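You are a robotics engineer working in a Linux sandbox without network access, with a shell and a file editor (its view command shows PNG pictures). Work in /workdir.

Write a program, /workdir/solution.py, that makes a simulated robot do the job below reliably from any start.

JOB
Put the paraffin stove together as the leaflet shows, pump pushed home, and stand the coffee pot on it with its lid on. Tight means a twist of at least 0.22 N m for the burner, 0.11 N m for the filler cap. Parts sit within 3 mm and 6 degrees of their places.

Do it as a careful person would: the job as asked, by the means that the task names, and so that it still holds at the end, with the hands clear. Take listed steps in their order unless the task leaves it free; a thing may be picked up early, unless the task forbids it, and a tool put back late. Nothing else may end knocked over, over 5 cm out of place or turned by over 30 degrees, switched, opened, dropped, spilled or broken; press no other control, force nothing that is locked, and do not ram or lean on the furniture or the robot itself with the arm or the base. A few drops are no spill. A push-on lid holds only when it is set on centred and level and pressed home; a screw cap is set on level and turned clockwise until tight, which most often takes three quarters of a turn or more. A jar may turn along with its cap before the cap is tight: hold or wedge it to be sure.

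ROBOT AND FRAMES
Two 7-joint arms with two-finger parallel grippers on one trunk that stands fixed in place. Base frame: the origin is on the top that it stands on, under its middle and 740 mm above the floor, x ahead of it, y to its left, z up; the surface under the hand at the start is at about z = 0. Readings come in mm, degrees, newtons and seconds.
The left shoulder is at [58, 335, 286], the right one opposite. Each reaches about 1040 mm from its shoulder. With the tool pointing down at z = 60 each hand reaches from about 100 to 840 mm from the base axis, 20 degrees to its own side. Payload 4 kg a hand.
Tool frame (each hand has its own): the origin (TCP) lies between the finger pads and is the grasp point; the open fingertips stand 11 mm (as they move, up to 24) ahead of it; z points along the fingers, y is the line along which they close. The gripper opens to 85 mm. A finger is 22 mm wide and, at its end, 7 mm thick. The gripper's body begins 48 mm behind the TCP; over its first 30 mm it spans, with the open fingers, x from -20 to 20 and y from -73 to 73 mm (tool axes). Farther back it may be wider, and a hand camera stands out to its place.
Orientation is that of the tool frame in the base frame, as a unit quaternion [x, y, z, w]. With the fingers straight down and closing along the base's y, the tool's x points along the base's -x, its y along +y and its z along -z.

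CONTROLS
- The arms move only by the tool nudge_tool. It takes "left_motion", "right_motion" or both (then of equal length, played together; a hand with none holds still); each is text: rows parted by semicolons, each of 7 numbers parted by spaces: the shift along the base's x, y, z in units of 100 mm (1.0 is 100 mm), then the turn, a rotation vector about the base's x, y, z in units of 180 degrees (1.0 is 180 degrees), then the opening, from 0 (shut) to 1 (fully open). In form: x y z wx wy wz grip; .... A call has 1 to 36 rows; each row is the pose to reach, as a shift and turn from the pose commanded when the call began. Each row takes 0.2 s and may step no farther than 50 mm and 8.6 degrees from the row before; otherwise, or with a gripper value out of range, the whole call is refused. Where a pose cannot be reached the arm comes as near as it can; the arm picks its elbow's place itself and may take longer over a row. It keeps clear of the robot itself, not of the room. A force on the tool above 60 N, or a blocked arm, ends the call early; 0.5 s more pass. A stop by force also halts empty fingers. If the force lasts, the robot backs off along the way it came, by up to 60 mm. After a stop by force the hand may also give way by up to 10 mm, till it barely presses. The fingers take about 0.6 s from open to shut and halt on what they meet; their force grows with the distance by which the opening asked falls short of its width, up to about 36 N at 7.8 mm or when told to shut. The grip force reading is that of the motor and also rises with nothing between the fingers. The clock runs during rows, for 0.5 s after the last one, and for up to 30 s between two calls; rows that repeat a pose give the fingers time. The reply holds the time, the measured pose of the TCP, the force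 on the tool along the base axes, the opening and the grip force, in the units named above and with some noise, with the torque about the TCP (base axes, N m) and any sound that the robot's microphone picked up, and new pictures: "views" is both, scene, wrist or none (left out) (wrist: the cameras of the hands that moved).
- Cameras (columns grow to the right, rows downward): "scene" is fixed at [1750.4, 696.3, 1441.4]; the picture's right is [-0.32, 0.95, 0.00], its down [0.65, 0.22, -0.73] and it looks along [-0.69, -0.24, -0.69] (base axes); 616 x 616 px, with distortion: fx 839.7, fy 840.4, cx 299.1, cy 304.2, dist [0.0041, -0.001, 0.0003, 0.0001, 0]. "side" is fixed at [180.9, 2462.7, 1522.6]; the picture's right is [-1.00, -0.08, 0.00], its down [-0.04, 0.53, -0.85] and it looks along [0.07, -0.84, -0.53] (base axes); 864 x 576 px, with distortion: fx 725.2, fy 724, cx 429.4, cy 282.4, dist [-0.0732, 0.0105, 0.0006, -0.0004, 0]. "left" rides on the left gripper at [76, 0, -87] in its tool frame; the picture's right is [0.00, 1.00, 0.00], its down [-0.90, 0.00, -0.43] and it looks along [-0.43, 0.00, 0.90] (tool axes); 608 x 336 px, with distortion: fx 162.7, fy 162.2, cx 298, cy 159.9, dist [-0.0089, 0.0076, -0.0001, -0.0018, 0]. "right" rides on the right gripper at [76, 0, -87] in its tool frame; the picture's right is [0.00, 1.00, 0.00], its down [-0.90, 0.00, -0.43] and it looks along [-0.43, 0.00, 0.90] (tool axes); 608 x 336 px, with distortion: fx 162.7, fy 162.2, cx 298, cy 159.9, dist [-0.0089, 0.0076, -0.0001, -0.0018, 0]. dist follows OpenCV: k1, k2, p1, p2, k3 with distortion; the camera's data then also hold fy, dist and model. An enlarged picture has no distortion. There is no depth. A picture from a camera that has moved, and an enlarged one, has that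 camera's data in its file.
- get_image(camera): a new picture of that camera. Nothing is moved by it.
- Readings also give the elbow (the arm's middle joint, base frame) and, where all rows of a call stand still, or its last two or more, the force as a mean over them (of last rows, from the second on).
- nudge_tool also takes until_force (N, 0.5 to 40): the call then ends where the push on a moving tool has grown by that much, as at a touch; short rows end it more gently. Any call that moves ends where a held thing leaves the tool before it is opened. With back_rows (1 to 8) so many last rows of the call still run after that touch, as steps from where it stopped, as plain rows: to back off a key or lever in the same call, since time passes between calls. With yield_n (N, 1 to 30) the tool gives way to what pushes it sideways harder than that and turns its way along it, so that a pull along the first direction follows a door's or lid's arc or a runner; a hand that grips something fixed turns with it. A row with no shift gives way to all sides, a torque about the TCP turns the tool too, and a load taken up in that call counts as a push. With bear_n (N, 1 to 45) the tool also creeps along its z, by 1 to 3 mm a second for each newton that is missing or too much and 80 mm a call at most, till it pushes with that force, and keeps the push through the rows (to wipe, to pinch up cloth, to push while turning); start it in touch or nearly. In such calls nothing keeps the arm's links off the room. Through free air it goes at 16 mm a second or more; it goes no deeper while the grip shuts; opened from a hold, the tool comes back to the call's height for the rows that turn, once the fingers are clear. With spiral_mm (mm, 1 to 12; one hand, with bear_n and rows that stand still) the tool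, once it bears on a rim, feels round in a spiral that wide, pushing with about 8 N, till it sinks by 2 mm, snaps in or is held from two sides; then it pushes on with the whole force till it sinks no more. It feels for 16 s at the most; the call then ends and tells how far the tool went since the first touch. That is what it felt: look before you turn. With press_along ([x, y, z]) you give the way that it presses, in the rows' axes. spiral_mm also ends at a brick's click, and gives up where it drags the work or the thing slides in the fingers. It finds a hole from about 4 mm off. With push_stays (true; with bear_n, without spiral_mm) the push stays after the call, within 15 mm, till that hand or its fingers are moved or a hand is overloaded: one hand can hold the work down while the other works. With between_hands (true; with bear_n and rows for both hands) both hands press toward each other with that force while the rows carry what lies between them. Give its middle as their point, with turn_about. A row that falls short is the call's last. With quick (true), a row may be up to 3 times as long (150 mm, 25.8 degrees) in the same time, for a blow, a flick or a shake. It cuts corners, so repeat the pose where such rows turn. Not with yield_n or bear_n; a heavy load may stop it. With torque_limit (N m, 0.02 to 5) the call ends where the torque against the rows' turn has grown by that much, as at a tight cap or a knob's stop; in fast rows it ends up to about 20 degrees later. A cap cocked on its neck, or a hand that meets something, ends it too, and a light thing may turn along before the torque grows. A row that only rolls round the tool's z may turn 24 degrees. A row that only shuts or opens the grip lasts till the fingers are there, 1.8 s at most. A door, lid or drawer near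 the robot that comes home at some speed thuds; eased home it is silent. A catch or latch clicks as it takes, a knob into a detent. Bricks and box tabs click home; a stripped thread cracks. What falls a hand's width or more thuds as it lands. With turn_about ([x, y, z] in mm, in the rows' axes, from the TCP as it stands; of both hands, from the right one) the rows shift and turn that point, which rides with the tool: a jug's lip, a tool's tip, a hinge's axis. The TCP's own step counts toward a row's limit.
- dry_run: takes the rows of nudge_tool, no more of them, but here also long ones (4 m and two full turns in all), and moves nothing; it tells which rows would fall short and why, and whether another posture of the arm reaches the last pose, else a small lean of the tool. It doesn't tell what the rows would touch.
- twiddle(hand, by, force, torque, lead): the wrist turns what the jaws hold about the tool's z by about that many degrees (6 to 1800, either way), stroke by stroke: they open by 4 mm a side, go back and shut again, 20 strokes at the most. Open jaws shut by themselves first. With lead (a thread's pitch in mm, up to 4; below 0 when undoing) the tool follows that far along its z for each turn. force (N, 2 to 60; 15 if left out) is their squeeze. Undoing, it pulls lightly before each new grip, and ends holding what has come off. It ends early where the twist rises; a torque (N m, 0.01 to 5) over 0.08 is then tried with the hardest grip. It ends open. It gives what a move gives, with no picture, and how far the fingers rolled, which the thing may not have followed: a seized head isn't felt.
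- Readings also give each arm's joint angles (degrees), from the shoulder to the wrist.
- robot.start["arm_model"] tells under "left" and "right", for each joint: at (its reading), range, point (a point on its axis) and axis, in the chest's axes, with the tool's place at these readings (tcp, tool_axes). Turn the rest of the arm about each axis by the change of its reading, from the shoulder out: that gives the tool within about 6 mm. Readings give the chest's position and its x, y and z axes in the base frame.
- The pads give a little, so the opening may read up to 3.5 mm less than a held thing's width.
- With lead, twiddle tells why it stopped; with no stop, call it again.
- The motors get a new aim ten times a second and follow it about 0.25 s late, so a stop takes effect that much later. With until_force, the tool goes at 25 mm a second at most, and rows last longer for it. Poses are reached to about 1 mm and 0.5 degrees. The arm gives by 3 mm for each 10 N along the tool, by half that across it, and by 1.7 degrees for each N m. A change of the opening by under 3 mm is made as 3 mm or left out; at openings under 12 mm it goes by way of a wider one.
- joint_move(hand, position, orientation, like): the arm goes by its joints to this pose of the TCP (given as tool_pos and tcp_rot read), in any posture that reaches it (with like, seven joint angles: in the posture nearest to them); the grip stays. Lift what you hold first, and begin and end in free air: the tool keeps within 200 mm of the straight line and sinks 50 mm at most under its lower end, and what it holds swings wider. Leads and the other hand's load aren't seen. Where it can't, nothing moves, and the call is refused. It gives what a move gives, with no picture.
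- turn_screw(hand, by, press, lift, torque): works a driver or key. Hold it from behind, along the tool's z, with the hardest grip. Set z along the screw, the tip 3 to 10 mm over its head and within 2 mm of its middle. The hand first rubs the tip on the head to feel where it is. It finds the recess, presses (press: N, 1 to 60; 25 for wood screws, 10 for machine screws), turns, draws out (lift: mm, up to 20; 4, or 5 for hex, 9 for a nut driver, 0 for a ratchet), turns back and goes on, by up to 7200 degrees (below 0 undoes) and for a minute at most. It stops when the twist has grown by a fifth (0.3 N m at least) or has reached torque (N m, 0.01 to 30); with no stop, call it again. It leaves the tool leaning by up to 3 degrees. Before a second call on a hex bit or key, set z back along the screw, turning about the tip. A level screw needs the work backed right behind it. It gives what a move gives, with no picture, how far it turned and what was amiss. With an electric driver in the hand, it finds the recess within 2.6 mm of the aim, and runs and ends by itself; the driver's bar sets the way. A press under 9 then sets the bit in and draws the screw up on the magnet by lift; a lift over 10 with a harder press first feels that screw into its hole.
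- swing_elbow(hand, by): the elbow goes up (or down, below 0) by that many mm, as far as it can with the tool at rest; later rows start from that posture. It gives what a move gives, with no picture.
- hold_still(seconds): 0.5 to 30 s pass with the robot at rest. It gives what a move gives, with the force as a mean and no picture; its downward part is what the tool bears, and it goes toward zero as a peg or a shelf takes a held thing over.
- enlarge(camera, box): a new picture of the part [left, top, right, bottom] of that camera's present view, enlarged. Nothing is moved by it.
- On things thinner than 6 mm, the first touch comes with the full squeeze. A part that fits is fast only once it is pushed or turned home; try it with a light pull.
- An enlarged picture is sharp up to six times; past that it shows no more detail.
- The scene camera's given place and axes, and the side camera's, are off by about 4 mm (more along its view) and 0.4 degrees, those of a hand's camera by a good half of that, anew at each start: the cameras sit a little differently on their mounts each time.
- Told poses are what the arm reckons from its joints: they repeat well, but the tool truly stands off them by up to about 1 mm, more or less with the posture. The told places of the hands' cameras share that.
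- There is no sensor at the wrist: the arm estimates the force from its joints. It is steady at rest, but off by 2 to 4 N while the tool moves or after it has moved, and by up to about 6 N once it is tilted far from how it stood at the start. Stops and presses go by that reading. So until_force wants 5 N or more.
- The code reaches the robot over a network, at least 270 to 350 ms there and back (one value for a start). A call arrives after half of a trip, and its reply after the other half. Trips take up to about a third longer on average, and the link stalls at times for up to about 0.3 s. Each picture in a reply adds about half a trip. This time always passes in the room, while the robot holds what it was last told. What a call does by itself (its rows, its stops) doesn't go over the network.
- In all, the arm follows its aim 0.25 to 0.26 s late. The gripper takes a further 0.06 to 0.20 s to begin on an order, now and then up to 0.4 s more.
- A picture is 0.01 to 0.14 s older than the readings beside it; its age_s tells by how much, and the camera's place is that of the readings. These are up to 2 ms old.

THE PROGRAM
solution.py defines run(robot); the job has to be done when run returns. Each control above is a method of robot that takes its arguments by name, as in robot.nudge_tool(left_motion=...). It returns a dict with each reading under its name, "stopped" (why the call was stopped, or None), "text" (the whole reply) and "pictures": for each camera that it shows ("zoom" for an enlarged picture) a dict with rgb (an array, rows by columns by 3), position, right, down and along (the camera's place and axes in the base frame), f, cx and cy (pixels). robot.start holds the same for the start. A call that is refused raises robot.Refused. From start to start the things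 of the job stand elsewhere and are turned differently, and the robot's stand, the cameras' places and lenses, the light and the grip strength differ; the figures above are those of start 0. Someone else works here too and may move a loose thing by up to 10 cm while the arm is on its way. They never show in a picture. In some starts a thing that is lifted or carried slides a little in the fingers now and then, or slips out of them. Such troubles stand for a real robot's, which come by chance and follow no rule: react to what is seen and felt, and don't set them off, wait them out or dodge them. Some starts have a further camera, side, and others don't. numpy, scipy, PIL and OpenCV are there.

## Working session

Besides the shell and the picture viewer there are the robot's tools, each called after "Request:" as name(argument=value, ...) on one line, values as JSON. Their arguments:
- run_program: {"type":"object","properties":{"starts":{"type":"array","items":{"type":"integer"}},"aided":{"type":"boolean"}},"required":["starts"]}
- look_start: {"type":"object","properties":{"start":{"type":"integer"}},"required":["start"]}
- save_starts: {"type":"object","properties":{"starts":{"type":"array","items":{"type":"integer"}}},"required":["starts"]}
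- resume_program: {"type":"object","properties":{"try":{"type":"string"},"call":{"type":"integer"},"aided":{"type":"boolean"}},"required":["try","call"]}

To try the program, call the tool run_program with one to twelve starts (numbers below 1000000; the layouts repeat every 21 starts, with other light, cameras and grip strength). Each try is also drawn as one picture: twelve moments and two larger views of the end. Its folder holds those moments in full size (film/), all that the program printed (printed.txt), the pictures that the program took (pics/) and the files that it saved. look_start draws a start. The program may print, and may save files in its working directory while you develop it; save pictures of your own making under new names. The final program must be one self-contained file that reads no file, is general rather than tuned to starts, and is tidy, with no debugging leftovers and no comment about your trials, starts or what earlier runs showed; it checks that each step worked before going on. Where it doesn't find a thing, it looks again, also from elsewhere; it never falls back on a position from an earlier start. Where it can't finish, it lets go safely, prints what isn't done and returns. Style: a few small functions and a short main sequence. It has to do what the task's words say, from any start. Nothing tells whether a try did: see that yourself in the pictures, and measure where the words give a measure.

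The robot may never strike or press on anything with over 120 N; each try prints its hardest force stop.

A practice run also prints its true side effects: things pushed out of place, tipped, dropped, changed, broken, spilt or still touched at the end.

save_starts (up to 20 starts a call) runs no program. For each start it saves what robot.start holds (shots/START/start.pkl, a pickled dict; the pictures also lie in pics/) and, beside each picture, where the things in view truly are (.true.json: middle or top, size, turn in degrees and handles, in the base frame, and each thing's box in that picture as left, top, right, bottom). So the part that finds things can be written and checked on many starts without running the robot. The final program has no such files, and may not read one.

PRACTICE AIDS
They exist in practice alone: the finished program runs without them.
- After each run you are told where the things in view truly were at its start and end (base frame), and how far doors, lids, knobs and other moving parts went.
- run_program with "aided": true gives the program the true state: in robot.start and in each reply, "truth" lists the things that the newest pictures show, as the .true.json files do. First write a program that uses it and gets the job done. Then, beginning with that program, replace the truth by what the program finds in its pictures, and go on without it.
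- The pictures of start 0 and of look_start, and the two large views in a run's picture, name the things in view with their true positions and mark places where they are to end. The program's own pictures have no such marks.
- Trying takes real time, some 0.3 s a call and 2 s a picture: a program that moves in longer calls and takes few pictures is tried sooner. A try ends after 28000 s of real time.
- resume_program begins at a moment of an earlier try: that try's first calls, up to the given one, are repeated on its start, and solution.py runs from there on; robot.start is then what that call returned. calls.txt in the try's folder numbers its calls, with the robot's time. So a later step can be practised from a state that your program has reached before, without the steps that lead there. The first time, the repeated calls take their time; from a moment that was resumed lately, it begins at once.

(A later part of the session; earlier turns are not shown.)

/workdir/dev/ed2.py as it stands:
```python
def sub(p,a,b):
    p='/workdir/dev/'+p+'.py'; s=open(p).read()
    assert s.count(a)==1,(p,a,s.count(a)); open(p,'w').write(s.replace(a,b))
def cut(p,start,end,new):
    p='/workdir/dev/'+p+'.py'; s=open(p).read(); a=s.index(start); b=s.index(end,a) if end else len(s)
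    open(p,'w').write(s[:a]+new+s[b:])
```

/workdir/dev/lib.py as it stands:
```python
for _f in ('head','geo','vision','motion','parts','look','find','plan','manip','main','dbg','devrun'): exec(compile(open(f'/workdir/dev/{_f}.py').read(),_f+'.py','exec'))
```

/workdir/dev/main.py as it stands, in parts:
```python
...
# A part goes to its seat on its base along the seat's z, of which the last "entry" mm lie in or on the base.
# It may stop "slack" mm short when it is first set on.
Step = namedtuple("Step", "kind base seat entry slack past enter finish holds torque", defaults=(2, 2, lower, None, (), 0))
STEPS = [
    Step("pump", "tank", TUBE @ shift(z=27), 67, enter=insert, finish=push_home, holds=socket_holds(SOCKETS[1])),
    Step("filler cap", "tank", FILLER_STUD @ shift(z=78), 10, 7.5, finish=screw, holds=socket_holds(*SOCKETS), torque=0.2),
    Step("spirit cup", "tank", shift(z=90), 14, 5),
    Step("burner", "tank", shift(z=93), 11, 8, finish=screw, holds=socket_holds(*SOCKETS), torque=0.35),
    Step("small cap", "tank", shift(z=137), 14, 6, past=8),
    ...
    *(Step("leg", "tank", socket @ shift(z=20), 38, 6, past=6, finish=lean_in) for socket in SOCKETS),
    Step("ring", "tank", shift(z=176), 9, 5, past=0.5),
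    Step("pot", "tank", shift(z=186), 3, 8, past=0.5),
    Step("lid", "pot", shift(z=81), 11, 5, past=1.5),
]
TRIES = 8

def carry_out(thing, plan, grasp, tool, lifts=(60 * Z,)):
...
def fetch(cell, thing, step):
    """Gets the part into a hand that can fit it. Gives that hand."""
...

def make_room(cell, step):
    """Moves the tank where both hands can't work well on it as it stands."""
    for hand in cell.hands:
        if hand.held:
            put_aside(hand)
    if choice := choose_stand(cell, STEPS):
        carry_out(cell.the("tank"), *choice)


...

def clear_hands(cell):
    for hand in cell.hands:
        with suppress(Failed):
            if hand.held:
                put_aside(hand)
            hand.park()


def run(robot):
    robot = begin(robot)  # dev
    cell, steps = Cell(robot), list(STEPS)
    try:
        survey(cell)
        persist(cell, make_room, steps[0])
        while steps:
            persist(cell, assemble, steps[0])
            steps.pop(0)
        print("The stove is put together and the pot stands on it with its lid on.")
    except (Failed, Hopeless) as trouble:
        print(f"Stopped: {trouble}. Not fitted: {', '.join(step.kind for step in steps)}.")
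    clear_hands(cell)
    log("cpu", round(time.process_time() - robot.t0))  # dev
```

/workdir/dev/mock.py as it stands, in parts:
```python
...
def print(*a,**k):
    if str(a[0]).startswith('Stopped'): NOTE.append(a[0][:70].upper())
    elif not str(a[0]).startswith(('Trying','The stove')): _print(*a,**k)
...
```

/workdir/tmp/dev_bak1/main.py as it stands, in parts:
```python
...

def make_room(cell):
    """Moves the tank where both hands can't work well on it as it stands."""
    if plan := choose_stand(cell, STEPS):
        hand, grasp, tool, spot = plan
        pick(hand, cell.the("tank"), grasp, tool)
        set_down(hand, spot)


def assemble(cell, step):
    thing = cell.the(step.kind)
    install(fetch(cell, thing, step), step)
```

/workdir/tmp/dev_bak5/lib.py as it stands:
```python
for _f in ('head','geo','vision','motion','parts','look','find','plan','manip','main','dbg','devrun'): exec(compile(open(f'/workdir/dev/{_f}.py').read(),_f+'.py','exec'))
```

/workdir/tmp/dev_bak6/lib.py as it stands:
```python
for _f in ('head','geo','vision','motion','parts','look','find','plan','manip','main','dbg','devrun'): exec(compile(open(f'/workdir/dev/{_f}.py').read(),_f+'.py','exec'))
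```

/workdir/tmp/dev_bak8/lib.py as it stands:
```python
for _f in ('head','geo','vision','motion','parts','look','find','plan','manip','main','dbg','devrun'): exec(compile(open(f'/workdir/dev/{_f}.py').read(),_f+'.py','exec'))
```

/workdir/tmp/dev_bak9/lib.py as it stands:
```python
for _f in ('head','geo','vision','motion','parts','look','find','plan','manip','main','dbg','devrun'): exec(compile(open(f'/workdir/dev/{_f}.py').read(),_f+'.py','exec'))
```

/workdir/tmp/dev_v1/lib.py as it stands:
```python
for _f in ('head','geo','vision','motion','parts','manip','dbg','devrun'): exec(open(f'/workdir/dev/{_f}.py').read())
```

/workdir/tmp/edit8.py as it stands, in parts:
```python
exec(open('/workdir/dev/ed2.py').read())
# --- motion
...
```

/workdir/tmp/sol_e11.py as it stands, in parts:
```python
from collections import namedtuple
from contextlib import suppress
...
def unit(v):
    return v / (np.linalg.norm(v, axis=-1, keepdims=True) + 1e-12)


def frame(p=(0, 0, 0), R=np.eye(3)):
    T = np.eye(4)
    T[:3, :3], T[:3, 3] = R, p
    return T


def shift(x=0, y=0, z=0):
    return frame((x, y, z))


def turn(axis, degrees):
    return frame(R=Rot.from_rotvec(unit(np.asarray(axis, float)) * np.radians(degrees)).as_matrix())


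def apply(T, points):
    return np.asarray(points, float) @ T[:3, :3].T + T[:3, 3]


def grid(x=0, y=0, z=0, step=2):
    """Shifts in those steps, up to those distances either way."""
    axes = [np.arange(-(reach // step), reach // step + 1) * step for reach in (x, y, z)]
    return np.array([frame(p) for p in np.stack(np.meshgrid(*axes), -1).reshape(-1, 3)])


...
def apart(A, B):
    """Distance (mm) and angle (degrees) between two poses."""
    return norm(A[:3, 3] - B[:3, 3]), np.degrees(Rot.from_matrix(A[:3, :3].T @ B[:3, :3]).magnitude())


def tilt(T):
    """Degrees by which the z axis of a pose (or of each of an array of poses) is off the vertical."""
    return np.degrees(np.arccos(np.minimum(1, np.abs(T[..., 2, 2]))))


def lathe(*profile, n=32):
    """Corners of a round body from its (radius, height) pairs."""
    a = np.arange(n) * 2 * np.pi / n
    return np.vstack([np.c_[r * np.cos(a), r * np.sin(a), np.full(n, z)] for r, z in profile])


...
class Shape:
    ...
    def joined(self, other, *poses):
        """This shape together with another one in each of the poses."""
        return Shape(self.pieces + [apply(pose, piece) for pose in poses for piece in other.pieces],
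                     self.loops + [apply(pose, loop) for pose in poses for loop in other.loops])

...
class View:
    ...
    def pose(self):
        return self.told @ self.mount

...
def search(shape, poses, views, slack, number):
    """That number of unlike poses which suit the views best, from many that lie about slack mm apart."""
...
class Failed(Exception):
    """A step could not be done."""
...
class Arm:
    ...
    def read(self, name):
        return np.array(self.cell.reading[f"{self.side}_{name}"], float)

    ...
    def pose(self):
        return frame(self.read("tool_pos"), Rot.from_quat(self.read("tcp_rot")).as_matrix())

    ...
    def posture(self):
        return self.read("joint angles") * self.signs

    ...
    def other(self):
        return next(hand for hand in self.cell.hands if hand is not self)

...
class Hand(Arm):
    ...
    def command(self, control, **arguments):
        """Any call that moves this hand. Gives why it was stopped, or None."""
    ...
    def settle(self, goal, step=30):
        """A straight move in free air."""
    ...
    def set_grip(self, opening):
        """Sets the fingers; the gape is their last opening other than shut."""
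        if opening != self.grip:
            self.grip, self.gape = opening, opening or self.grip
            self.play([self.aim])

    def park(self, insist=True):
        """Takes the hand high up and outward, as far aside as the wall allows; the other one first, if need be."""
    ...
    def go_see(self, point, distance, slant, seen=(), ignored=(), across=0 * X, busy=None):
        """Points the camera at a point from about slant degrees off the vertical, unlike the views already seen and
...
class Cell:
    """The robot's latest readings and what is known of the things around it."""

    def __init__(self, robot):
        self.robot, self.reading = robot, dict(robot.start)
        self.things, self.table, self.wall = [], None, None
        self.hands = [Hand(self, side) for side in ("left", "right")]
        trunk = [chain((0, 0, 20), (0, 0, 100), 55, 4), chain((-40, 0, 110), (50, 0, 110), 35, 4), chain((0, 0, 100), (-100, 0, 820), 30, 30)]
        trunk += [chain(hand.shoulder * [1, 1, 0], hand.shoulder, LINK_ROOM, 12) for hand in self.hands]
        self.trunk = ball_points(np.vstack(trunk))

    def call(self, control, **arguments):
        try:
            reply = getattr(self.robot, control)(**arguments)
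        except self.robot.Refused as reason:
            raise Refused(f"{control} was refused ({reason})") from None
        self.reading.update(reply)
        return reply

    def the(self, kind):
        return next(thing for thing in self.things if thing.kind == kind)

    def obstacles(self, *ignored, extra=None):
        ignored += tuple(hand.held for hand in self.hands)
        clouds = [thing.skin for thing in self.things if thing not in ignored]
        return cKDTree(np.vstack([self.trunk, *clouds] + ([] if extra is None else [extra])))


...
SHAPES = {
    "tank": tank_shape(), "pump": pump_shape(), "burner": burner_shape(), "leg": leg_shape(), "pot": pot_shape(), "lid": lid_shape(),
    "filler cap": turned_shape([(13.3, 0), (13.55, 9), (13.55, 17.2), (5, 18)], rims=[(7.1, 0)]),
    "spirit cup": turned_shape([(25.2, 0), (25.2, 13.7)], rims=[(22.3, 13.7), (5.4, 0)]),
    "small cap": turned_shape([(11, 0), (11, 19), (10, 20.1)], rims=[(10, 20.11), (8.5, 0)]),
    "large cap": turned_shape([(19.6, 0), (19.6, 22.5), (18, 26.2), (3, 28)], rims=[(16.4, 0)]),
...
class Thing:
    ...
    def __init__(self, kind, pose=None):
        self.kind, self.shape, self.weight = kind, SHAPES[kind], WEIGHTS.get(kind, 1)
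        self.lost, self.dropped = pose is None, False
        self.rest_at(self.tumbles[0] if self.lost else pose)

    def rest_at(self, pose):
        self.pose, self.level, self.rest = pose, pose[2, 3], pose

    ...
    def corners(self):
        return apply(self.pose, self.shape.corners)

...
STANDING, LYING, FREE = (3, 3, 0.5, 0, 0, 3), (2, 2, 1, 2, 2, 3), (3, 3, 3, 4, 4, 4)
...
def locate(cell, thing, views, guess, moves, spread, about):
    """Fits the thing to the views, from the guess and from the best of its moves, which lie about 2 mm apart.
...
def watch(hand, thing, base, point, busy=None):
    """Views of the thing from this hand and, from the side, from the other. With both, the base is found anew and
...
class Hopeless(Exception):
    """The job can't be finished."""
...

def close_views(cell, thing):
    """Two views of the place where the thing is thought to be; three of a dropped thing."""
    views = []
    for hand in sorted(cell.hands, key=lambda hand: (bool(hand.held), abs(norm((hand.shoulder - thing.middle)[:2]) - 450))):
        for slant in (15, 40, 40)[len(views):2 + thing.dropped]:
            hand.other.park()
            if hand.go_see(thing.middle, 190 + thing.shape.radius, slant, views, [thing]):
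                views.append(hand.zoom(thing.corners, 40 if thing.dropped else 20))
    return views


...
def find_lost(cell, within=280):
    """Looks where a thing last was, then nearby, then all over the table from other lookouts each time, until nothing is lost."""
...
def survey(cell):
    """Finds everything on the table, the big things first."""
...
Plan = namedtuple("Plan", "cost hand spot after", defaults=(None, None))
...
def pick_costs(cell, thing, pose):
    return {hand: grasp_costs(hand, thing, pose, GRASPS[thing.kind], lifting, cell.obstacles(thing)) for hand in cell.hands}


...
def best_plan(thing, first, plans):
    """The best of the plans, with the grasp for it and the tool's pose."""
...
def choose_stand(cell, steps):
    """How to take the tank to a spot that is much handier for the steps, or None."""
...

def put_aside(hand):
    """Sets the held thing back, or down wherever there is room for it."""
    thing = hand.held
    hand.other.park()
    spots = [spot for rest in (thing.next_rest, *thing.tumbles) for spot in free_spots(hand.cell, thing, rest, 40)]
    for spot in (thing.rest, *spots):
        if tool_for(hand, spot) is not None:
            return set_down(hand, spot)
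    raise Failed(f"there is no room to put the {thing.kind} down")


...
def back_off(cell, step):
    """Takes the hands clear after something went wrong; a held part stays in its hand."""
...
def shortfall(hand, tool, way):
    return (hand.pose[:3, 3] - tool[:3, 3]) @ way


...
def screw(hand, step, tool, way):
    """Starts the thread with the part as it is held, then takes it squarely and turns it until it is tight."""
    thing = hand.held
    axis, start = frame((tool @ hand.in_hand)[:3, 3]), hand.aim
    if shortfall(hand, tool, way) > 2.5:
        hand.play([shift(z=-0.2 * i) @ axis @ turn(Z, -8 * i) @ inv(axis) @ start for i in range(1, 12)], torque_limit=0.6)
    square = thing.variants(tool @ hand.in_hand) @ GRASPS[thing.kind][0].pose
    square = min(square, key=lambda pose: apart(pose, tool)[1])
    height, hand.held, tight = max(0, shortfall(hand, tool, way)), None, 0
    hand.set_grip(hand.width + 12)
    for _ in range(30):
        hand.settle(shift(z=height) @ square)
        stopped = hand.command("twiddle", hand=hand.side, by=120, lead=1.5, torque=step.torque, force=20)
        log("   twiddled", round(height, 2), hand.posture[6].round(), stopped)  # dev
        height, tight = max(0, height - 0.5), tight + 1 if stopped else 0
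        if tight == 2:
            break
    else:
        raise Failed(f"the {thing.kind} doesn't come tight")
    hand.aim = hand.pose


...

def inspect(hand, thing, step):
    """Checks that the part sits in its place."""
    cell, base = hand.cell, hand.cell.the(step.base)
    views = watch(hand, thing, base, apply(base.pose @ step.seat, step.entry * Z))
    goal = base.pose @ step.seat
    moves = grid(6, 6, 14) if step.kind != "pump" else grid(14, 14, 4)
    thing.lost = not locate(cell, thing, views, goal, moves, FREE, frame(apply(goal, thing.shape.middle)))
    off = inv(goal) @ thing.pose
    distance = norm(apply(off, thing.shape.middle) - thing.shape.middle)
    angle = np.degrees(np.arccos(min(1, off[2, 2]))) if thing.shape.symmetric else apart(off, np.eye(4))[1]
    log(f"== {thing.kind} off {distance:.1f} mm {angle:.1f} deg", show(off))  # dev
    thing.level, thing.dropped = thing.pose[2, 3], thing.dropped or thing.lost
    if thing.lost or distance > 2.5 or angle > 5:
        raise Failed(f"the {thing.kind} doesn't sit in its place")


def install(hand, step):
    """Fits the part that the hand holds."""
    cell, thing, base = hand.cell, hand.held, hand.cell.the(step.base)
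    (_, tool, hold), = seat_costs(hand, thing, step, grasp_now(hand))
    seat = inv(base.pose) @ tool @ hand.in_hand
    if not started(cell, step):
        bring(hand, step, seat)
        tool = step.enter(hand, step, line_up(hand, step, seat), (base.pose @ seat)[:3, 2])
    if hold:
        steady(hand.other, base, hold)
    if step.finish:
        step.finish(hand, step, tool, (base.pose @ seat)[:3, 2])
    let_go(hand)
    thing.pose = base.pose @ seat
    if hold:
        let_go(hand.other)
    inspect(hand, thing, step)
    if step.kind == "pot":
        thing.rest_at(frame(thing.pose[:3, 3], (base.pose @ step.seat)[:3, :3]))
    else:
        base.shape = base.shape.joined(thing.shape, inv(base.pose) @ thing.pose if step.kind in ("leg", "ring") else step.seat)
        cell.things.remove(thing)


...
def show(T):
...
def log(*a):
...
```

```bash
cd /workdir && for s in 144 149 156; do echo "== $s"; awk '/###### burner/{f=1} /###### small cap/{f=0} f' runs/030_start$s/log.txt | grep "twiddle {" | sed -E 's/.* w=/w=/; s/twiddle: //' | cut -c1-260; done; echo; awk '/###### filler/{f=1} /###### spirit/{f=0} f' runs/030_start144/log.txt | grep "twiddle {" | sed -E 's/.* w=/w=/; s/twiddle: //' | cut -c1-260
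```

```text
== 144
w=70.8 g=0.0 fingers rolled: 120.0 | strokes: 2
w=70.5 g=0.0 fingers rolled: 120.0 | strokes: 2
w=70.8 g=0.0 fingers rolled: 120.0 | strokes: 2
w=70.8 g=0.0 fingers rolled: 120.0 | strokes: 2
w=70.5 g=0.0 fingers rolled: 120.0 | strokes: 2
w=70.8 g=0.0 fingers rolled: 120.0 | strokes: 2
w=70.8 g=0.1 fingers rolled: 120.0 | strokes: 2
w=70.5 g=0.0 fingers rolled: 120.0 | strokes: 2
w=70.8 g=0.1 fingers rolled: 120.0 | strokes: 2
w=70.8 g=0.0 fingers rolled: 120.0 | strokes: 2
w=70.5 g=0.0 fingers rolled: 120.0 | strokes: 2
w=70.8 g=0.0 fingers rolled: 56.0 | strokes: 2 | stopped: the twist at the wrist rose to the torque asked for
w=69.9 g=0.0 fingers rolled: 120.0 | strokes: 3
w=69.9 g=0.1 fingers rolled: 120.0 | strokes: 2
w=70.5 g=0.0 fingers rolled: 0.0 | strokes: 2 | stopped: the twist at the wrist rose to the torque asked for
w=69.9 g=0.0 fingers rolled: 120.0 | strokes: 2
w=70.5 g=0.1 fingers rolled: 2.0 | strokes: 2 | stopped: the twist at the wrist rose to the torque asked for
w=69.9 g=0.1 fingers rolled: 120.0 | strokes: 3
w=70.5 g=0.0 fingers rolled: 1.0 | strokes: 2 | stopped: the twist at the wrist rose to the torque asked for
w=69.9 g=0.0 fingers rolled: 120.0 | strokes: 3
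w=69.9 g=0.0 fingers rolled: 120.0 | strokes: 2
w=70.5 g=0.1 fingers rolled: 2.0 | strokes: 2 | stopped: the twist at the wrist rose to the torque asked for
w=69.6 g=0.0 fingers rolled: 120.0 | strokes: 3
w=69.6 g=0.1 fingers rolled: 120.0 | strokes: 3
w=69.9 g=0.1 fingers rolled: 120.0 | strokes: 2
w=70.5 g=0.1 fingers rolled: 1.0 | strokes: 2 | stopped: the twist at the wrist rose to the torque asked for
w=70.5 g=0.0 fingers rolled: 1.0 | strokes: 2 | stopped: the twist at the wrist rose to the torque asked for
== 149
w=70.4 g=0.0 fingers rolled: 120.0 | strokes: 2
w=70.8 g=0.0 fingers rolled: 120.0 | strokes: 2
w=70.8 g=0.1 fingers rolled: 120.0 | strokes: 2
w=70.4 g=0.1 fingers rolled: 120.0 | strokes: 2
w=70.8 g=0.0 fingers rolled: 120.0 | strokes: 2
w=70.8 g=0.1 fingers rolled: 120.0 | strokes: 2
w=70.4 g=0.0 fingers rolled: 120.0 | strokes: 2
w=70.8 g=0.1 fingers rolled: 120.0 | strokes: 2
w=70.8 g=0.0 fingers rolled: 120.0 | strokes: 2
w=70.4 g=0.1 fingers rolled: 120.0 | strokes: 2
w=70.8 g=0.0 fingers rolled: 120.0 | strokes: 2
w=71.2 g=0.1 fingers rolled: 47.0 | strokes: 2 | stopped: the twist at the wrist rose to the torque asked for
w=70.8 g=0.0 fingers rolled: 120.0 | strokes: 3
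w=70.4 g=0.1 fingers rolled: 2.0 | strokes: 2 | stopped: the twist at the wrist rose to the torque asked for
w=70.4 g=0.0 fingers rolled: 120.0 | strokes: 2
w=71.2 g=0.1 fingers rolled: 120.0 | strokes: 2
w=70.8 g=0.2 fingers rolled: 120.0 | strokes: 3
w=70.8 g=0.1 fingers rolled: 120.0 | strokes: 3
w=71.2 g=0.1 fingers rolled: 120.0 | strokes: 2
w=70.8 g=0.0 fingers rolled: 11.0 | strokes: 2 | stopped: the twist at the wrist rose to the torque asked for
w=70.8 g=0.0 fingers rolled: 120.0 | strokes: 3
w=71.2 g=0.0 fingers rolled: 120.0 | strokes: 2
w=71.2 g=0.1 fingers rolled: 120.0 | strokes: 2
w=71.2 g=0.0 fingers rolled: 1.0 | strokes: 2 | stopped: the twist at the wrist rose to the torque asked for
w=71.2 g=0.1 fingers rolled: 2.0 | strokes: 2 | stopped: the twist at the wrist rose to the torque asked for
== 156
w=70.4 g=0.1 fingers rolled: 120.0 | strokes: 2
w=69.9 g=0.0 fingers rolled: 120.0 | strokes: 2
w=70.8 g=0.0 fingers rolled: 120.0 | strokes: 2
w=70.4 g=0.0 fingers rolled: 120.0 | strokes: 2
w=69.9 g=0.0 fingers rolled: 120.0 | strokes: 2
w=70.8 g=0.0 fingers rolled: 120.0 | strokes: 2
w=70.4 g=0.0 fingers rolled: 120.0 | strokes: 2
w=69.9 g=0.1 fingers rolled: 120.0 | strokes: 2
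w=70.8 g=0.1 fingers rolled: 120.0 | strokes: 2
w=70.4 g=0.1 fingers rolled: 120.0 | strokes: 2
w=69.9 g=0.1 fingers rolled: 120.0 | strokes: 2
w=70.8 g=0.1 fingers rolled: 32.0 | strokes: 2 | stopped: the twist at the wrist rose to the torque asked for
w=69.9 g=0.0 fingers rolled: 1.0 | strokes: 2 | stopped: the twist at the wrist rose to the torque asked for

w=40.8 g=0.0 fingers rolled: 120.0 | strokes: 2
w=41.1 g=0.0 fingers rolled: 120.0 | strokes: 2
w=40.8 g=0.1 fingers rolled: 120.0 | strokes: 2
w=40.8 g=0.0 fingers rolled: 120.0 | strokes: 2
w=41.1 g=0.0 fingers rolled: 120.0 | strokes: 2
w=40.8 g=0.0 fingers rolled: 120.0 | strokes: 2
w=40.8 g=0.1 fingers rolled: 120.0 | strokes: 2
w=41.1 g=0.0 fingers rolled: 120.0 | strokes: 2
w=40.5 g=0.2 fingers rolled: 41.0 | strokes: 2 | stopped: the twist at the wrist rose to the torque asked for
w=40.8 g=0.1 fingers rolled: 22.0 | strokes: 2 | stopped: the twist at the wrist rose to the torque asked for
```

```bash
cd /workdir && python3 - <<'E'
import glob,re
for f in sorted(glob.glob('runs/0[23]*_start*/log.txt')):
    r=f.split('/')[1]
    if int(r[:3]) not in (26,28,29,30): continue
    out=''; g=[]
    for l in open(f):
        if l.startswith('###### filler') or l.startswith('###### burner'): out+=' '+l[7]+':'
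        if 'twiddle {' in l:
            a=re.search(r'rolled: ([\d.-]+)',l); out+=(f'[{float(a.group(1)):.0f}]' if 'stopped' in l else '.') if a else '?'
        m=re.search(r' w=(4[4-9]\.\d) g=(\d\d\.\d)',l)
        if m: g.append(float(m.group(2)))
    print(r, max(g) if g else None, out)
E
```

```text
026_start55 39.5  f:........[21][2] b: b: b: b: b: b:
026_start66 25.2  f:........[21][1] b:...........[32][1]
026_start67 40.3  f:........[21][2] b:...........[32][0]
026_start68 33.1  f:........[22][2] b:...........[31][1]
026_start69 20.2  f:........[11][1]
026_start70 29.0  f:........[37][1] b:...........[31][60]
026_start71 21.3  f:........[22][2] b:...........[41][2]
026_start85 40.0  f:........[21][2] b: b:...........[31][1]
026_start95 33.9  f:........[21][2] b:...........[31][1]
028_start105 43.0 
028_start106 None 
028_start107 None 
028_start108 35.8 
028_start109 None 
028_start110 31.3 
028_start111 None 
028_start112 38.0 
028_start118 None 
029_start125 33.3  f:........[22][2] b:...........[31][1]
029_start132 43.3  f: f:........[22][2] b:...........[31][1]
029_start133 41.2  f:........[21][2] b:...........[31][1]
029_start134 41.2  f:........[12][2] b:...........[31][1]
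029_start135 24.2  f:........[21][2] b:............[1][1]
029_start136 40.2  f:........[38][2] b: b:...........[31][8]
029_start137 44.3  f:........[22][2] b:...........[37][1]
029_start138 44.3  f:........[21][2] b:...........[32][1]
029_start139 38.8  f: f:........[21][2] b: b:...........[31][1]
030_start140 28.4  f:........[21][2] b:...........[31][1]
030_start141 23.3  f:........[37][1] b:...........[41][1]
030_start144 20.3  f:........[41][22] b:...........[56]..[0].[2].[1]..[2]...[1][1]
030_start146 36.1  f:........[98][2] b:...........[31][2]
030_start147 36.2  f:........[21][1] b:...........[31][1]
030_start149 23.4  f:........[21][1] b: b:...........[47].[2].....[11]...[1][2]
030_start156 40.3  f:........[21][2] b:...........[32][1]
030_start159 25.3  f:........[21][21] b:............[1][1]
030_start160 29.1  f:........[21][2] b: b:...........[31][1]
```

```bash
cd /workdir && cat > tmp/rests.py <<'E'
exec(open('dev/lib.py').read())
for kind,com in (('pot',(0,0,33)),('pot',(0,0,42)),('tank',(0,0,35))):
    s=SHAPES[kind]; h=ConvexHull(s.corners); com=np.array(com,float)
    # gradient descent of COM height over directions
    rng=np.random.default_rng(0); D=unit(rng.normal(size=(3000,3))); V=s.corners[h.vertices]-com
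    for it in range(1500):
        v=V[(D@V.T).argmax(1)]; g=v-(v*D).sum(1,keepdims=True)*D
        D=unit(D-0.0003*g+rng.normal(size=D.shape)*0.01*(it<1200))
    left=np.ones(len(D),bool); print(kind,com)
    while left.sum()>20:
        c=(D[left]@D[left].T>0.985).sum(1); d=D[left][c.argmax()]; m=left&(D@d>0.97); left&=~m
        R=Rot.align_vectors([-Z],[d])[0]
        print(f'{m.mean():.2f} down',d.round(2),'h',(V@d).max().round(1),'rotvec',R.as_rotvec(degrees=True).round(0))
P=frame([538.09,-350.94,63.42],Rot.from_euler('ZYX',[59.53,-32.38,96.07],degrees=True).as_matrix()); print(-P[2,:3], apply(P,SHAPES['pot'].corners)[:,2].min())
E
python3 tmp/rests.py; ls runs/031_start7/fit*pot* | tail -12
```

```text
pot [ 0.  0. 33.]
0.33 down [ 0.   -0.02 -1.  ] h 33.9 rotvec [1. 0. 0.]
0.14 down [ 0. -0.  1.] h 57.7 rotvec [ 30. 177.   0.]
0.14 down [-0.18 -0.92  0.35] h 58.0 rotvec [108. -22.   0.]
0.13 down [-0.21  0.91  0.35] h 58.1 rotvec [-108.  -25.    0.]
0.12 down [0.18 0.92 0.35] h 58.0 rotvec [-108.   22.    0.]
0.12 down [ 0.3  -0.89  0.35] h 58.0 rotvec [105.  36.   0.]
0.01 down [0.41 0.84 0.36] h 58.1 rotvec [-100.   49.    0.]
pot [ 0.  0. 42.]
0.26 down [-0.02  0.   -1.  ] h 42.9 rotvec [-0. -1.  0.]
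0.16 down [ 0.03 -0.    1.  ] h 49.0 rotvec [  5. 178.   0.]
0.19 down [-0.18 -0.91  0.36] h 54.9 rotvec [109. -22.   0.]
0.15 down [-0.18  0.91  0.36] h 54.9 rotvec [-109.  -22.    0.]
0.12 down [0.3  0.88 0.36] h 54.8 rotvec [-105.   36.    0.]
0.11 down [ 0.3  -0.88  0.36] h 54.8 rotvec [105.  36.   0.]
0.01 down [0.06 0.93 0.35] h 54.9 rotvec [-110.    7.    0.]
tank [ 0.  0. 35.]
0.39 down [ 0.03  0.   -1.  ] h 34.3 rotvec [-0.  2.  0.]
0.22 down [-0.28  0.42  0.86] h 61.0 rotvec [-124.  -83.    0.]
0.22 down [ 0.51 -0.03  0.86] h 61.2 rotvec [ 10. 149.   0.]
0.03 down [-0.56 -0.83 -0.  ] h 82.1 rotvec [ 75. -50.   0.]
0.03 down [-0.32  0.95 -0.  ] h 82.2 rotvec [-85. -29.   0.]
0.03 down [-0.66  0.75 -0.  ] h 82.2 rotvec [-68. -59.   0.]
0.02 down [ 0.87  0.49 -0.01] h 88.3 rotvec [-44.  78.   0.]
0.02 down [ 0.87 -0.49  0.  ] h 88.1 rotvec [44. 79.  0.]
0.02 down [-0.2  -0.98 -0.  ] h 82.2 rotvec [ 88. -18.   0.]
0.01 down [-0.75 -0.66  0.  ] h 82.2 rotvec [ 59. -68.   0.]
[-0.54 -0.84  0.09] -0.18340723167758455
runs/031_start7/fit004_pot.jpg
runs/031_start7/fit068_pot.jpg
runs/031_start7/fit069_pot.jpg
runs/031_start7/fit070_pot.jpg
runs/031_start7/fit071_pot.jpg
runs/031_start7/fit072_pot.jpg
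runs/031_start7/fit073_pot.jpg
runs/031_start7/fit074_pot.jpg
runs/031_start7/fit075_pot.jpg
runs/031_start7/fit076_pot.jpg
runs/031_start7/fit077_pot.jpg
runs/031_start7/fit078_pot.jpg
```

View /workdir/runs/031_start7/fit071_pot.jpg

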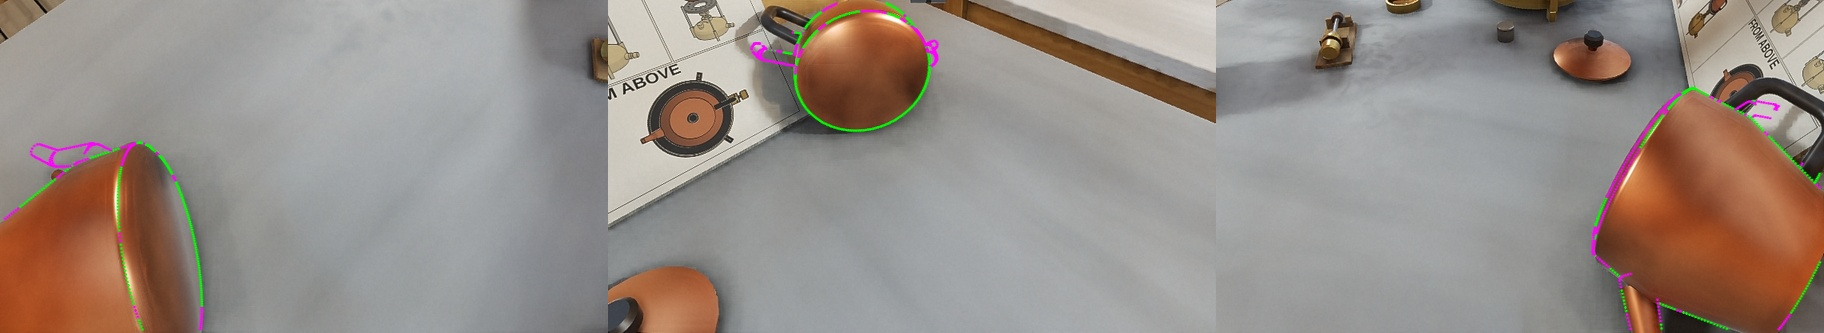

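```bash
cd /workdir && cat dev/mock.py; cat tmp/mockdrop.py | head -50; cat dev/e10.py
```

```text
# kinematic mock of the whole program: python3 dev/mock.py [layouts]; layouts >= 21 are shuffled variants
import sys
exec(open('/workdir/dev/lib.py').read())
A=pickle.load(open('/workdir/tmp/allth.pkl','rb'))
V=os.environ.get('V')
class Mock:
    class Refused(Exception): pass
    def __init__(s,k):
        s.start=pickle.load(open(f'/workdir/shots/{k%21}/start.pkl','rb')); s.n=0; s.width={}; s.t0=0
    def put(s,h,q,w=None):
        T=h.forward(q[None])[2][0]
        r={f'{h.side}_tool_pos':T[:3,3],f'{h.side}_tcp_rot':Rot.from_matrix(T[:3,:3]).as_quat(),f'{h.side}_joint angles':q*h.signs,'stopped':None,f'{h.side}_contact_force':np.zeros(3)}
        if w is not None: r[f'{h.side}_opening']=w
        return r
    def hand(s,side): return [h for h in CELL[0].hands if h.side==side][0]
    def joint_move(s,hand,position,like,orientation):
        h=s.hand(hand); s.n+=1; return s.put(h,np.array(like)*h.signs)
    def nudge_tool(s,**a):
        side='left' if 'left_motion' in a else 'right'; h=s.hand(side); v=np.array(a[side+'_motion'].split(';')[-1].split(),float)
        T=frame(h.aim[:3,3]+100*v[:3],Rot.from_rotvec(v[3:6]*np.pi).as_matrix()@h.aim[:3,:3]); q=h.inverse(T[None])[0]
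        if apart(T,h.pose)[0]<.01 and apart(T,h.pose)[1]<.01: q=h.posture
        if not np.isfinite(h.strain(q[None])[0]): NOTE.append(f'ROW-OUT({side},{q.round().astype(int).tolist()})')
        return s.put(h,q,v[6]*85 if v[6]>0 else s.width.get(side,0))
    def twiddle(s,hand,**a): return dict(stopped='tight')
CELL=[None]; NOTE=[]; W={}
_init=Cell.__init__
def init(c,robot): _init(c,robot); CELL[0]=c
Cell.__init__=init
def begin(r): return r
def _close(hand,thing,tool,grasp,_c=close_on):
    hand.cell.robot.width[hand.side]=grasp.width; _c(hand,thing,tool,grasp)
close_on=_close
def locate(cell,thing,views,guess,*a,**k):
    thing.pose=guess@shift(*RNG.normal(0,.3,2)) if tilt(guess)<1 and not any(h.held is thing for h in cell.hands) else guess; return .6
def refine(shape,pose,*a,**k): return pose,1
def among_things(c,t,v): return v
def keep(*a): pass
def evidence(*a): return 1
def search(shape,poses,*a): return [poses[len(poses)//2]]
class FV:
    def __init__(s,h): s.told=h.pose@h.camera; s.mount=h.mount
    pose=property(lambda s:s.told@s.mount)
    def clear(s,p): return np.ones(1,bool)
Hand.zoom=Hand.picture=lambda h,*a: FV(h)
Hand.mosaic=lambda h,p: [FV(h)]
def detect(cell,shape,rests,lookouts,*a):
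    for k in ('table','leaflet'):
        if shape is SHAPES[k]: return [W[k]]
    t=[t for t in cell.things if t.shape is shape and t.lost][0]
    return [W[t.kind] if not getattr(t,'seen',0) and not setattr(t,'seen',1) and t.kind in ON_THE_TABLE else t.pose]
_gs=Hand.go_see
def gs(h,point,distance,slant,seen=(),ignored=(),across=0*X,busy=None):
    ok=_gs(h,point,distance,slant,seen,ignored,across,busy); r=unit((h.pose@h.camera)[:3,3]-point)
    if across.any() and (not ok or abs(r@across)>.6 or r[2]>.85): NOTE.append(f'[{np.degrees(np.arccos(r[2])):.0f},{abs(r@across):.1f}]' if ok else '[NO VIEW]')
    return ok
Hand.go_see=gs
_rt=Arm.route
def rt(h,goal):
    t=time.time(); w=_rt(h,goal)
    if w is None:
        NOTE.append('~')
        if V:
            ob=h.cell.obstacles(extra=h.other.body_points()); ends=np.array([h.posture,goal])
            print('   no route',NOTE[-3:],h.side,ends.round().astype(int).tolist(),'gaps',h.clearance(ends,ob,load=True).round(),'other',h.other.posture.round().astype(int),f'{time.time()-t:.0f}s')
    return w
Arm.route=rt
def log(*a):
    if a[0]=='trouble': NOTE.append(f'T{a[1]}')
    if a[0]=='plan': NOTE.append(f'{a[2][0].upper()}{a[3]}'+('' if a[-1] is None else '=' if a[-1]=='over' else '>')+('i' if a[1]=='leg' and a[5]<9 else ''))
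    if a[0]=='slide': NOTE.append(f'SLIDE{a[1:]}')
    if a[0]=='meeting': NOTE.append(f'M{a[1]}/{a[2]}')
    if a[0]=='######': NOTE.append('|'+a[1][:3])
    if a[0]=='!!!! FAILED': NOTE.append(f'FAILED({a[1]})')
_print=print
def print(*a,**k):
    if str(a[0]).startswith('Stopped'): NOTE.append(a[0][:70].upper())
    elif not str(a[0]).startswith(('Trying','The stove')): _print(*a,**k)
def world(k):
    W.clear(); W.update(truth_poses(list(A[k%21].values())))
    if 'leaflet' not in W: W['leaflet']=W['peg']@shift(400,420)
    W['table']=W['peg']@shift(145,125)
    W['burner']=shift(*apply(W['burner'],29*Z)[:2])@turn(Z,RNG.uniform(0,360))@frame(apply(SHAPES['burner'].lying(68*X),29*Z)*[-1,-1,0])@SHAPES['burner'].lying(68*X) if k>=21 else BURNER.get(k,W['burner'])
    if k>=21:
        shapes={n:SHAPES[n].joined(SHAPES[HOLDERS[n][0]],*HOLDERS[n][1]) if n in HOLDERS else SHAPES[n] for n in ON_THE_TABLE+['leaflet']}
        trunk=Cell(Mock(k)).trunk
        for n in ON_THE_TABLE:
            if n=='peg': continue
            tree=cKDTree(np.vstack([trunk]+[apply(W[m],shapes[m].skin) for m in shapes if m!=n])[:,:2])
            for _ in range(30):
                c=frame(apply(W[n],shapes[n].middle)*[1,1,0]); T=shift(*RNG.normal(0,18,2))@c@turn(Z,RNG.uniform(-1,1)*{'tank':35,'leg stand':12,'pump rest':15}.get(n,180))@inv(c)@W[n]
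                if tree.query(apply(T,shapes[n].skin)[:,:2])[0].min()>15: W[n]=T; break
BURNER=pickle.load(open('/workdir/tmp/burners.pkl','rb')) if os.path.exists('/workdir/tmp/burners.pkl') else {}
if __name__=='__main__':
  for k in ([int(a) for a in sys.argv[1:]] or range(21)):
    t0=time.time(); RNG=np.random.default_rng(k); world(k); robot=Mock(k); NOTE.clear()
    run(robot)
    print(k,f'{time.time()-t0:.0f}s',robot.n,' '.join(NOTE),flush=True)
# planning check for fallen parts: python3 tmp/mockdrop.py layouts
import sys
exec(open('/workdir/dev/mock.py').read().split("if __name__=='__main__'")[0])
for k in map(int,sys.argv[1:]):
    t0=time.time(); RNG=np.random.default_rng(k); world(k); cell=Cell(Mock(k)); survey(cell); persist(cell,make_room,STEPS[0]); NOTE.clear()
    legs=0
    for step in STEPS:
        t=cell.the(step.kind); tum=t.tumbles; i=(k+legs)%4 if t.kind=='leg' else RNG.integers(len(tum)>1 and t.kind!="burner",len(tum)); legs+=t.kind=='leg'
        while True:
            c=t.middle[:2]+RNG.uniform(0,1)*(cell.the('tank').middle[:2]-t.middle[:2])+RNG.normal(0,50,2)
            P=shift(*c)@turn(Z,RNG.uniform(0,360))@frame(apply(tum[i],t.shape.middle)*[-1,-1,0])@tum[i]
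            if cell.obstacles(t).query(apply(P,t.shape.skin))[0].min()>3 and norm(c-cell.the('tank').middle[:2])>100: break
        t.rest_at(P); t.dropped=True; NOTE.append(f'\n   <{t.kind} {i} room {cell.obstacles(t).query(apply(P,t.shape.skin))[0].min():.0f}>')
        try:
            TRIES=1; persist(cell,assemble,step)
        except Failed as e:
            NOTE.append('GIVE UP'); 
            for h in cell.hands: h.held=None
            cell.things.remove(t); cell.the('tank').shape=cell.the('tank').shape.joined(t.shape,step.seat)
    print(k,f'{time.time()-t0:.0f}s',' '.join(NOTE).replace('neither hand can take the','no hand').replace('\n   ',''),flush=True)
# experiment: let parts fall on purpose, to practise the recoveries
ARMED = {}
_swing, _pick = Hand.swing, pick
def drop(hand):
    thing = hand.held; ARMED.pop(thing.kind)
    log('>>>> DROP', thing.kind, 'from', thing.middle.round())
    hand.held = None; hand.set_grip(min(FULL, hand.opening + 10)); hand.cell.call('hold_still', seconds=1.5); hand.set_grip(0)
    thing.fell(hand.cell.obstacles(thing))
    raise Failed(f'the {thing.kind} was let fall')
def swing(hand, start, goal, splits=3):
    if hand.held and hand.held.kind in ARMED:
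        for f in np.linspace(ARMED[hand.held.kind], 0, 4):
            mid = start + f * (goal - start)
            if norm((hand.forward(mid[None])[2][0] - hand.cell.the('tank').pose)[:2, 3]) > 130: break
        if f > 0: _swing(hand, start, mid)
        drop(hand)
    return _swing(hand, start, goal, splits)
Hand.swing = swing
def run(robot):
    robot = begin(robot)
    cell = Cell(robot); rng = np.random.default_rng(int(abs(sum(robot.start['right_tool_pos'])) * 10)); skip = set(); n = 0
    survey(cell)
    persist(cell, make_room, STEPS[0])
    for step in STEPS:
        if step.kind in skip or step.kind in ('spirit cup', 'burner', 'small cap', 'large cap', 'filler cap'): continue
        if n < 4 and rng.uniform() < 0.55:
            ARMED[step.kind] = rng.uniform(0.3, 1) * (rng.uniform() < 0.75); n += 1
        try:
            persist(cell, assemble, step)
        except Failed as e:
            log('>>>> GIVE UP', step.kind, e)
            clear_hands(cell)
            for h in cell.hands:
                if h.held: h.held = None; h.set_grip(FULL)
            thing = cell.the(step.kind)
            if step.kind == 'pot' or any(t.lost for t in cell.things if t is not thing): break
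            if thing.lost: cell.things.remove(thing)
            else: thing.kind += ' left'
            skip |= {'spirit cup': {'burner', 'small cap', 'large cap'}, 'burner': {'small cap', 'large cap'}, 'leg': {'ring', 'pot'}, 'ring': {'pot'}}.get(step.kind, set())
    if 'pot' not in skip:
        h = cell.hands[0]; h.other.park(); views = []; tank = cell.the('tank')
        for _ in range(2):
            if h.go_see(tank.middle + 70 * Z, 330, 55, views, cell.things): views.append(h.zoom(np.vstack([tank.corners, cell.the('pot').corners])))
        T, sc = refine(SHAPES['tank'], tank.pose, among_things(cell, tank, views), STANDING, 3)
        R, sr = refine(SHAPES['ring'], T @ shift(z=176), among_things(cell, tank, views), (3, 3, 1, 0, 0, 0), 4)
        P, sp = refine(SHAPES['pot'], T @ shift(z=186), views, (3, 3, 1, 0, 0, 2), 4)
        log('>>>> FINAL', (R - T)[:3, 3].round(1), (P - T)[:3, 3].round(1), np.round([sc, sr, sp], 2))
    clear_hands(cell)
    log('cpu', round(time.process_time() - robot.t0))
```

```bash
cd /workdir && cat dev/ed2.py && cat > tmp/edit9.py <<'E'
exec(open('dev/ed2.py').read())
# --- tightening
sub('manip','''    height, hand.held, tight = max(0, shortfall(hand, tool, way)), None, 0
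    hand.set_grip(hand.width + 12)
    for _ in range(30):
        hand.settle(shift(z=height) @ square)
        stopped = hand.command("twiddle", hand=hand.side, by=120, lead=1.5, torque=step.torque, force=20)
        log("   twiddled", round(height, 2), hand.posture[6].round(), stopped)  # dev
        height, tight = max(0, height - 0.5), tight + 1 if stopped else 0
        if tight == 2:
''','''    height, hand.held, stops = max(0, shortfall(hand, tool, way)), None, 0
    hand.set_grip(hand.width + 12)
    for torque in step.torque * np.interp(range(30), (15, 22), (1, 0.75)):
        hand.settle(shift(z=height) @ square)
        stopped = hand.command("twiddle", hand=hand.side, by=120, lead=1.5, torque=float(torque), force=20)
        log("   twiddled", round(height, 2), hand.posture[6].round(), stopped)  # dev
        height, stops = max(0, height - 0.5), stops + bool(stopped)
        if stops == 2:
''')
sub('manip','''then takes it squarely and turns it until it is tight."""''','''then takes it squarely and turns it until it is tight.
    Where the fingers go on slipping round it, less of a margin over the twist that it needs has to do."""''')
# --- inspection
cut('manip','def inspect(hand, thing, step):','def install(hand, step):','''def sits(hand, thing, step, limit=2.5):
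    """Whether the part is seen in its place, no more than limit mm to the side."""
    cell, base = hand.cell, hand.cell.the(step.base)
    views = watch(hand, thing, base, apply(base.pose @ step.seat, step.entry * Z))
    goal = base.pose @ step.seat
    moves = grid(6, 6, 14) if step.kind != "pump" else grid(14, 14, 4)
    thing.lost = not locate(cell, thing, views, goal, moves, FREE, frame(apply(goal, thing.shape.middle)))
    off = inv(goal) @ thing.pose
    *aside, out = apply(off, thing.shape.middle) - thing.shape.middle
    angle = np.degrees(np.arccos(min(1, off[2, 2]))) if thing.shape.symmetric else apart(off, np.eye(4))[1]
    log(f"== {thing.kind} off {norm(aside):.1f} (limit {limit:.1f}) z {out:.1f} mm {angle:.1f} deg", show(off), 'world', (thing.middle - apply(goal, thing.shape.middle)).round(1), 'base', show(base.pose))  # dev
    thing.level, thing.dropped = thing.pose[2, 3], thing.dropped or thing.lost
    if not thing.lost and step.loose and tilt(thing.pose) < 2:
        thing.rest_at(frame(thing.middle) @ turn(Z, heading(thing.pose)) @ frame(-thing.shape.middle))
    return not thing.lost and norm(aside) < limit and abs(out) < 2.8 and angle < 5


''')
sub('manip','''    inspect(hand, thing, step)
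    if step.kind == "pot":
        thing.rest_at(frame(thing.pose[:3, 3], (base.pose @ step.seat)[:3, :3]))
    else:
        base.shape = base.shape.joined(thing.shape, inv(base.pose) @ thing.pose if step.kind in ("leg", "ring") else step.seat)
        cell.things.remove(thing)
''','''    if not sits(hand, thing, step, 3 if step.loose else 2.5):
        raise Failed(f"the {thing.kind} doesn't sit in its place")
    if not step.loose:
        base.shape = base.shape.joined(thing.shape, inv(base.pose) @ thing.pose if step.kind == "leg" else step.seat)
        cell.things.remove(thing)
''')
sub('manip','''    for spot in (thing.rest, *spots):
''','''    for spot in [thing.rest] * (not on_stove(thing.rest)) + spots:
''')
sub('manip','''def put_aside(hand):
    """Sets the held thing back, or down wherever there is room for it."""''','''def on_stove(pose):
    return bool(pose[2, 3] > 150)


def put_aside(hand):
    """Sets the held thing back, or down on the table wherever there is room for it."""''')
sub('geo','''def lathe(''','''def heading(T):
    """Degrees by which the x axis of a pose is turned about the vertical."""
    return np.degrees(np.arctan2(T[1, 0], T[0, 0]))


def lathe(''')
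sub('parts','''self.lost, self.dropped = pose is None, False''','''self.lost, self.dropped, self.refits = pose is None, False, 0''')
sub('motion','''self.things, self.table, self.wall = [], None, None''','''self.things, self.table, self.wall, self.fitted = [], None, None, 0''')
sub('motion','''    """The robot's latest readings and what is known of the things around it."""''','''    """The robot's latest readings, what is known of the things around it, and how many parts are fitted."""''')
# --- main
sub('main','''# It may stop "slack" mm short when it is first set on.
Step = namedtuple("Step", "kind base seat entry slack past enter finish holds torque", defaults=(2, 2, lower, None, (), 0))''',
'''# It may stop "slack" mm short when it is first set on. A "loose" part has nothing to hold it; it is centred to that many mm.
Step = namedtuple("Step", "kind base seat entry slack past enter finish holds torque loose", defaults=(2, 2, lower, None, (), 0, 0))''')
sub('main','''9, 5, past=0.5),''','''9, 5, past=0.5, loose=1.4),''')
sub('main','''3, 8, past=0.5),''','''3, 8, past=0.5, loose=1.7),''')
sub('main','''11, 5, past=1.5),''','''11, 5, past=1.5, loose=2.5),''')
cut('main','def make_room(cell, step):','def clear_hands(cell):','''def make_room(cell):
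    """Moves the tank where both hands can't work well on it as it stands."""
    for hand in cell.hands:
        if hand.held:
            put_aside(hand)
    if choice := choose_stand(cell, STEPS):
        carry_out(cell.the("tank"), *choice)


def review(cell):
    """Looks from two sides at the loose parts on the stove. From the first that is off centre on, they count as not fitted."""
    steps = [step for step in STEPS[:cell.fitted] if step.loose]
    if not steps or any(hand.held for hand in cell.hands):
        return
    log("###### review")  # dev
    ring = cell.the("ring")
    for hand in by_handiness(cell, ring):
        hand.other.park()
        if hand.go_see(ring.middle, 280, 50, (), cell.things):
            break
    for number, step in enumerate(steps, cell.fitted - len(steps)):
        thing = cell.the(step.kind)
        limit = min(2.9, (step.loose if step is steps[-1] else 2.3) + 0.3 * thing.refits)
        if not sits(hand, thing, step, limit) or (step.kind == "pot" and norm((thing.pose - ring.pose)[:2, 3]) > max(2.5, limit)):
            cell.fitted, thing.refits = number, thing.refits + 1
            raise Failed(f"the {step.kind} is off centre")


def uncover(cell):
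    """Takes the later parts off the stove again where an earlier one has to be set right."""
    for thing in [cell.the(step.kind) for step in STEPS[:cell.fitted:-1] if step.loose]:
        if on_stove(thing.pose) and not any(hand.held for hand in cell.hands):
            carry_out(thing, *best_plan(thing, pick_costs(cell, thing, thing.pose), [Plan(0, hand) for hand in cell.hands]))
        for hand in cell.hands:
            if hand.held is thing:
                put_aside(hand)


def assemble(cell):
    """Fits the parts that are still to be fitted."""
    review(cell)
    uncover(cell)
    for step in STEPS[cell.fitted:]:
        log("######", step.kind)  # dev
        install(fetch(cell, cell.the(step.kind), step), step)
        cell.fitted += 1
        review(cell)


def persist(cell, action):
    """Tries the action until it works; after each failure the hands draw back and whatever is missing is looked for."""
    failures = Counter()
    while failures[cell.fitted] < TRIES:
        try:
            find_lost(cell)
            return action(cell)
        except Failed as trouble:
            print(f"Trying again: {trouble}.")
            log("!!!! FAILED", trouble)  # dev
            failures[cell.fitted] += 1
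            back_off(cell, STEPS[min(cell.fitted, len(STEPS) - 1)])
    raise Hopeless(f"{TRIES} tries failed")


''')
cut('main','    cell, steps = Cell(robot), list(STEPS)','    clear_hands(cell)\n    log("cpu"','''    cell = Cell(robot)
    try:
        survey(cell)
        persist(cell, make_room)
        persist(cell, assemble)
        print("The stove is put together and the pot stands on it with its lid on.")
    except (Failed, Hopeless) as trouble:
        print(f"Stopped: {trouble}. Not fitted: {', '.join(step.kind for step in STEPS[cell.fitted:]) or 'nothing, but not checked'}.")
''')
sub('main','TRIES = 8','TRIES = 10')
sub('head','from collections import namedtuple','from collections import Counter, namedtuple')
sub('find','''def close_views(cell, thing):''','''def by_handiness(cell, thing):
    """The hands in the order in which they are fit to look at the thing."""
    return sorted(cell.hands, key=lambda hand: (bool(hand.held), abs(norm((hand.shoulder - thing.middle)[:2]) - 450)))


def close_views(cell, thing):''')
sub('find','''    for hand in sorted(cell.hands, key=lambda hand: (bool(hand.held), abs(norm((hand.shoulder - thing.middle)[:2]) - 450))):
        for slant''','''    for hand in by_handiness(cell, thing):
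        for slant''')
E
python3 tmp/edit9.py && cat dev/main.py | sed -n 1,20p
```

```text
def sub(p,a,b):
    p='/workdir/dev/'+p+'.py'; s=open(p).read()
    assert s.count(a)==1,(p,a,s.count(a)); open(p,'w').write(s.replace(a,b))
def cut(p,start,end,new):
    p='/workdir/dev/'+p+'.py'; s=open(p).read(); a=s.index(start); b=s.index(end,a) if end else len(s)
    open(p,'w').write(s[:a]+new+s[b:])
# ---------------------------------------------------------------- the job

# A part goes to its seat on its base along the seat's z, of which the last "entry" mm lie in or on the base.
# It may stop "slack" mm short when it is first set on. A "loose" part has nothing to hold it; it is centred to that many mm.
Step = namedtuple("Step", "kind base seat entry slack past enter finish holds torque loose", defaults=(2, 2, lower, None, (), 0, 0))
STEPS = [
    Step("pump", "tank", TUBE @ shift(z=27), 67, enter=insert, finish=push_home, holds=socket_holds(SOCKETS[1])),
    Step("filler cap", "tank", FILLER_STUD @ shift(z=78), 10, 7.5, finish=screw, holds=socket_holds(*SOCKETS), torque=0.2),
    Step("spirit cup", "tank", shift(z=90), 14, 5),
    Step("burner", "tank", shift(z=93), 11, 8, finish=screw, holds=socket_holds(*SOCKETS), torque=0.35),
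    Step("small cap", "tank", shift(z=137), 14, 6, past=8),
    Step("large cap", "tank", shift(z=137), 22, 6, past=8),
    *(Step("leg", "tank", socket @ shift(z=20), 38, 6, past=6, finish=lean_in) for socket in SOCKETS),
    Step("ring", "tank", shift(z=176), 9, 5, past=0.5, loose=1.4),
    Step("pot", "tank", shift(z=186), 3, 8, past=0.5, loose=1.7),
    Step("lid", "pot", shift(z=81), 11, 5, past=1.5, loose=2.5),
]
TRIES = 10
```

```bash
cd /workdir && python3 - <<'E'
exec(open('dev/lib.py').read())
s=SHAPES['pot']
for dz in (0.05,0.09):
  for sx in (-1,1):
    # roll until the spout or the handle touches
    best=None
    for a in np.arange(0,60,.5):
        d=unit(np.array([sx*np.sin(np.radians(a)),np.cos(np.radians(a)),dz]))
        body=(s.pieces[0]@d).max(); rest=max((p@d).max() for p in s.pieces[1:])
        if rest>=body: break
    print(dz,sx,a,d.round(2),Rot.align_vectors([-Z],[d])[0].as_rotvec(degrees=True).round(0))
E
```

```text
0.05 -1 34.5 [-0.57  0.82  0.05] [-77. -53.   0.]
0.05 1 36.5 [0.59 0.8  0.05] [-75.  55.   0.]
0.09 -1 33.0 [-0.54  0.84  0.09] [-80. -52.   0.]
0.09 1 36.0 [0.59 0.81 0.09] [-77.  56.   0.]
```

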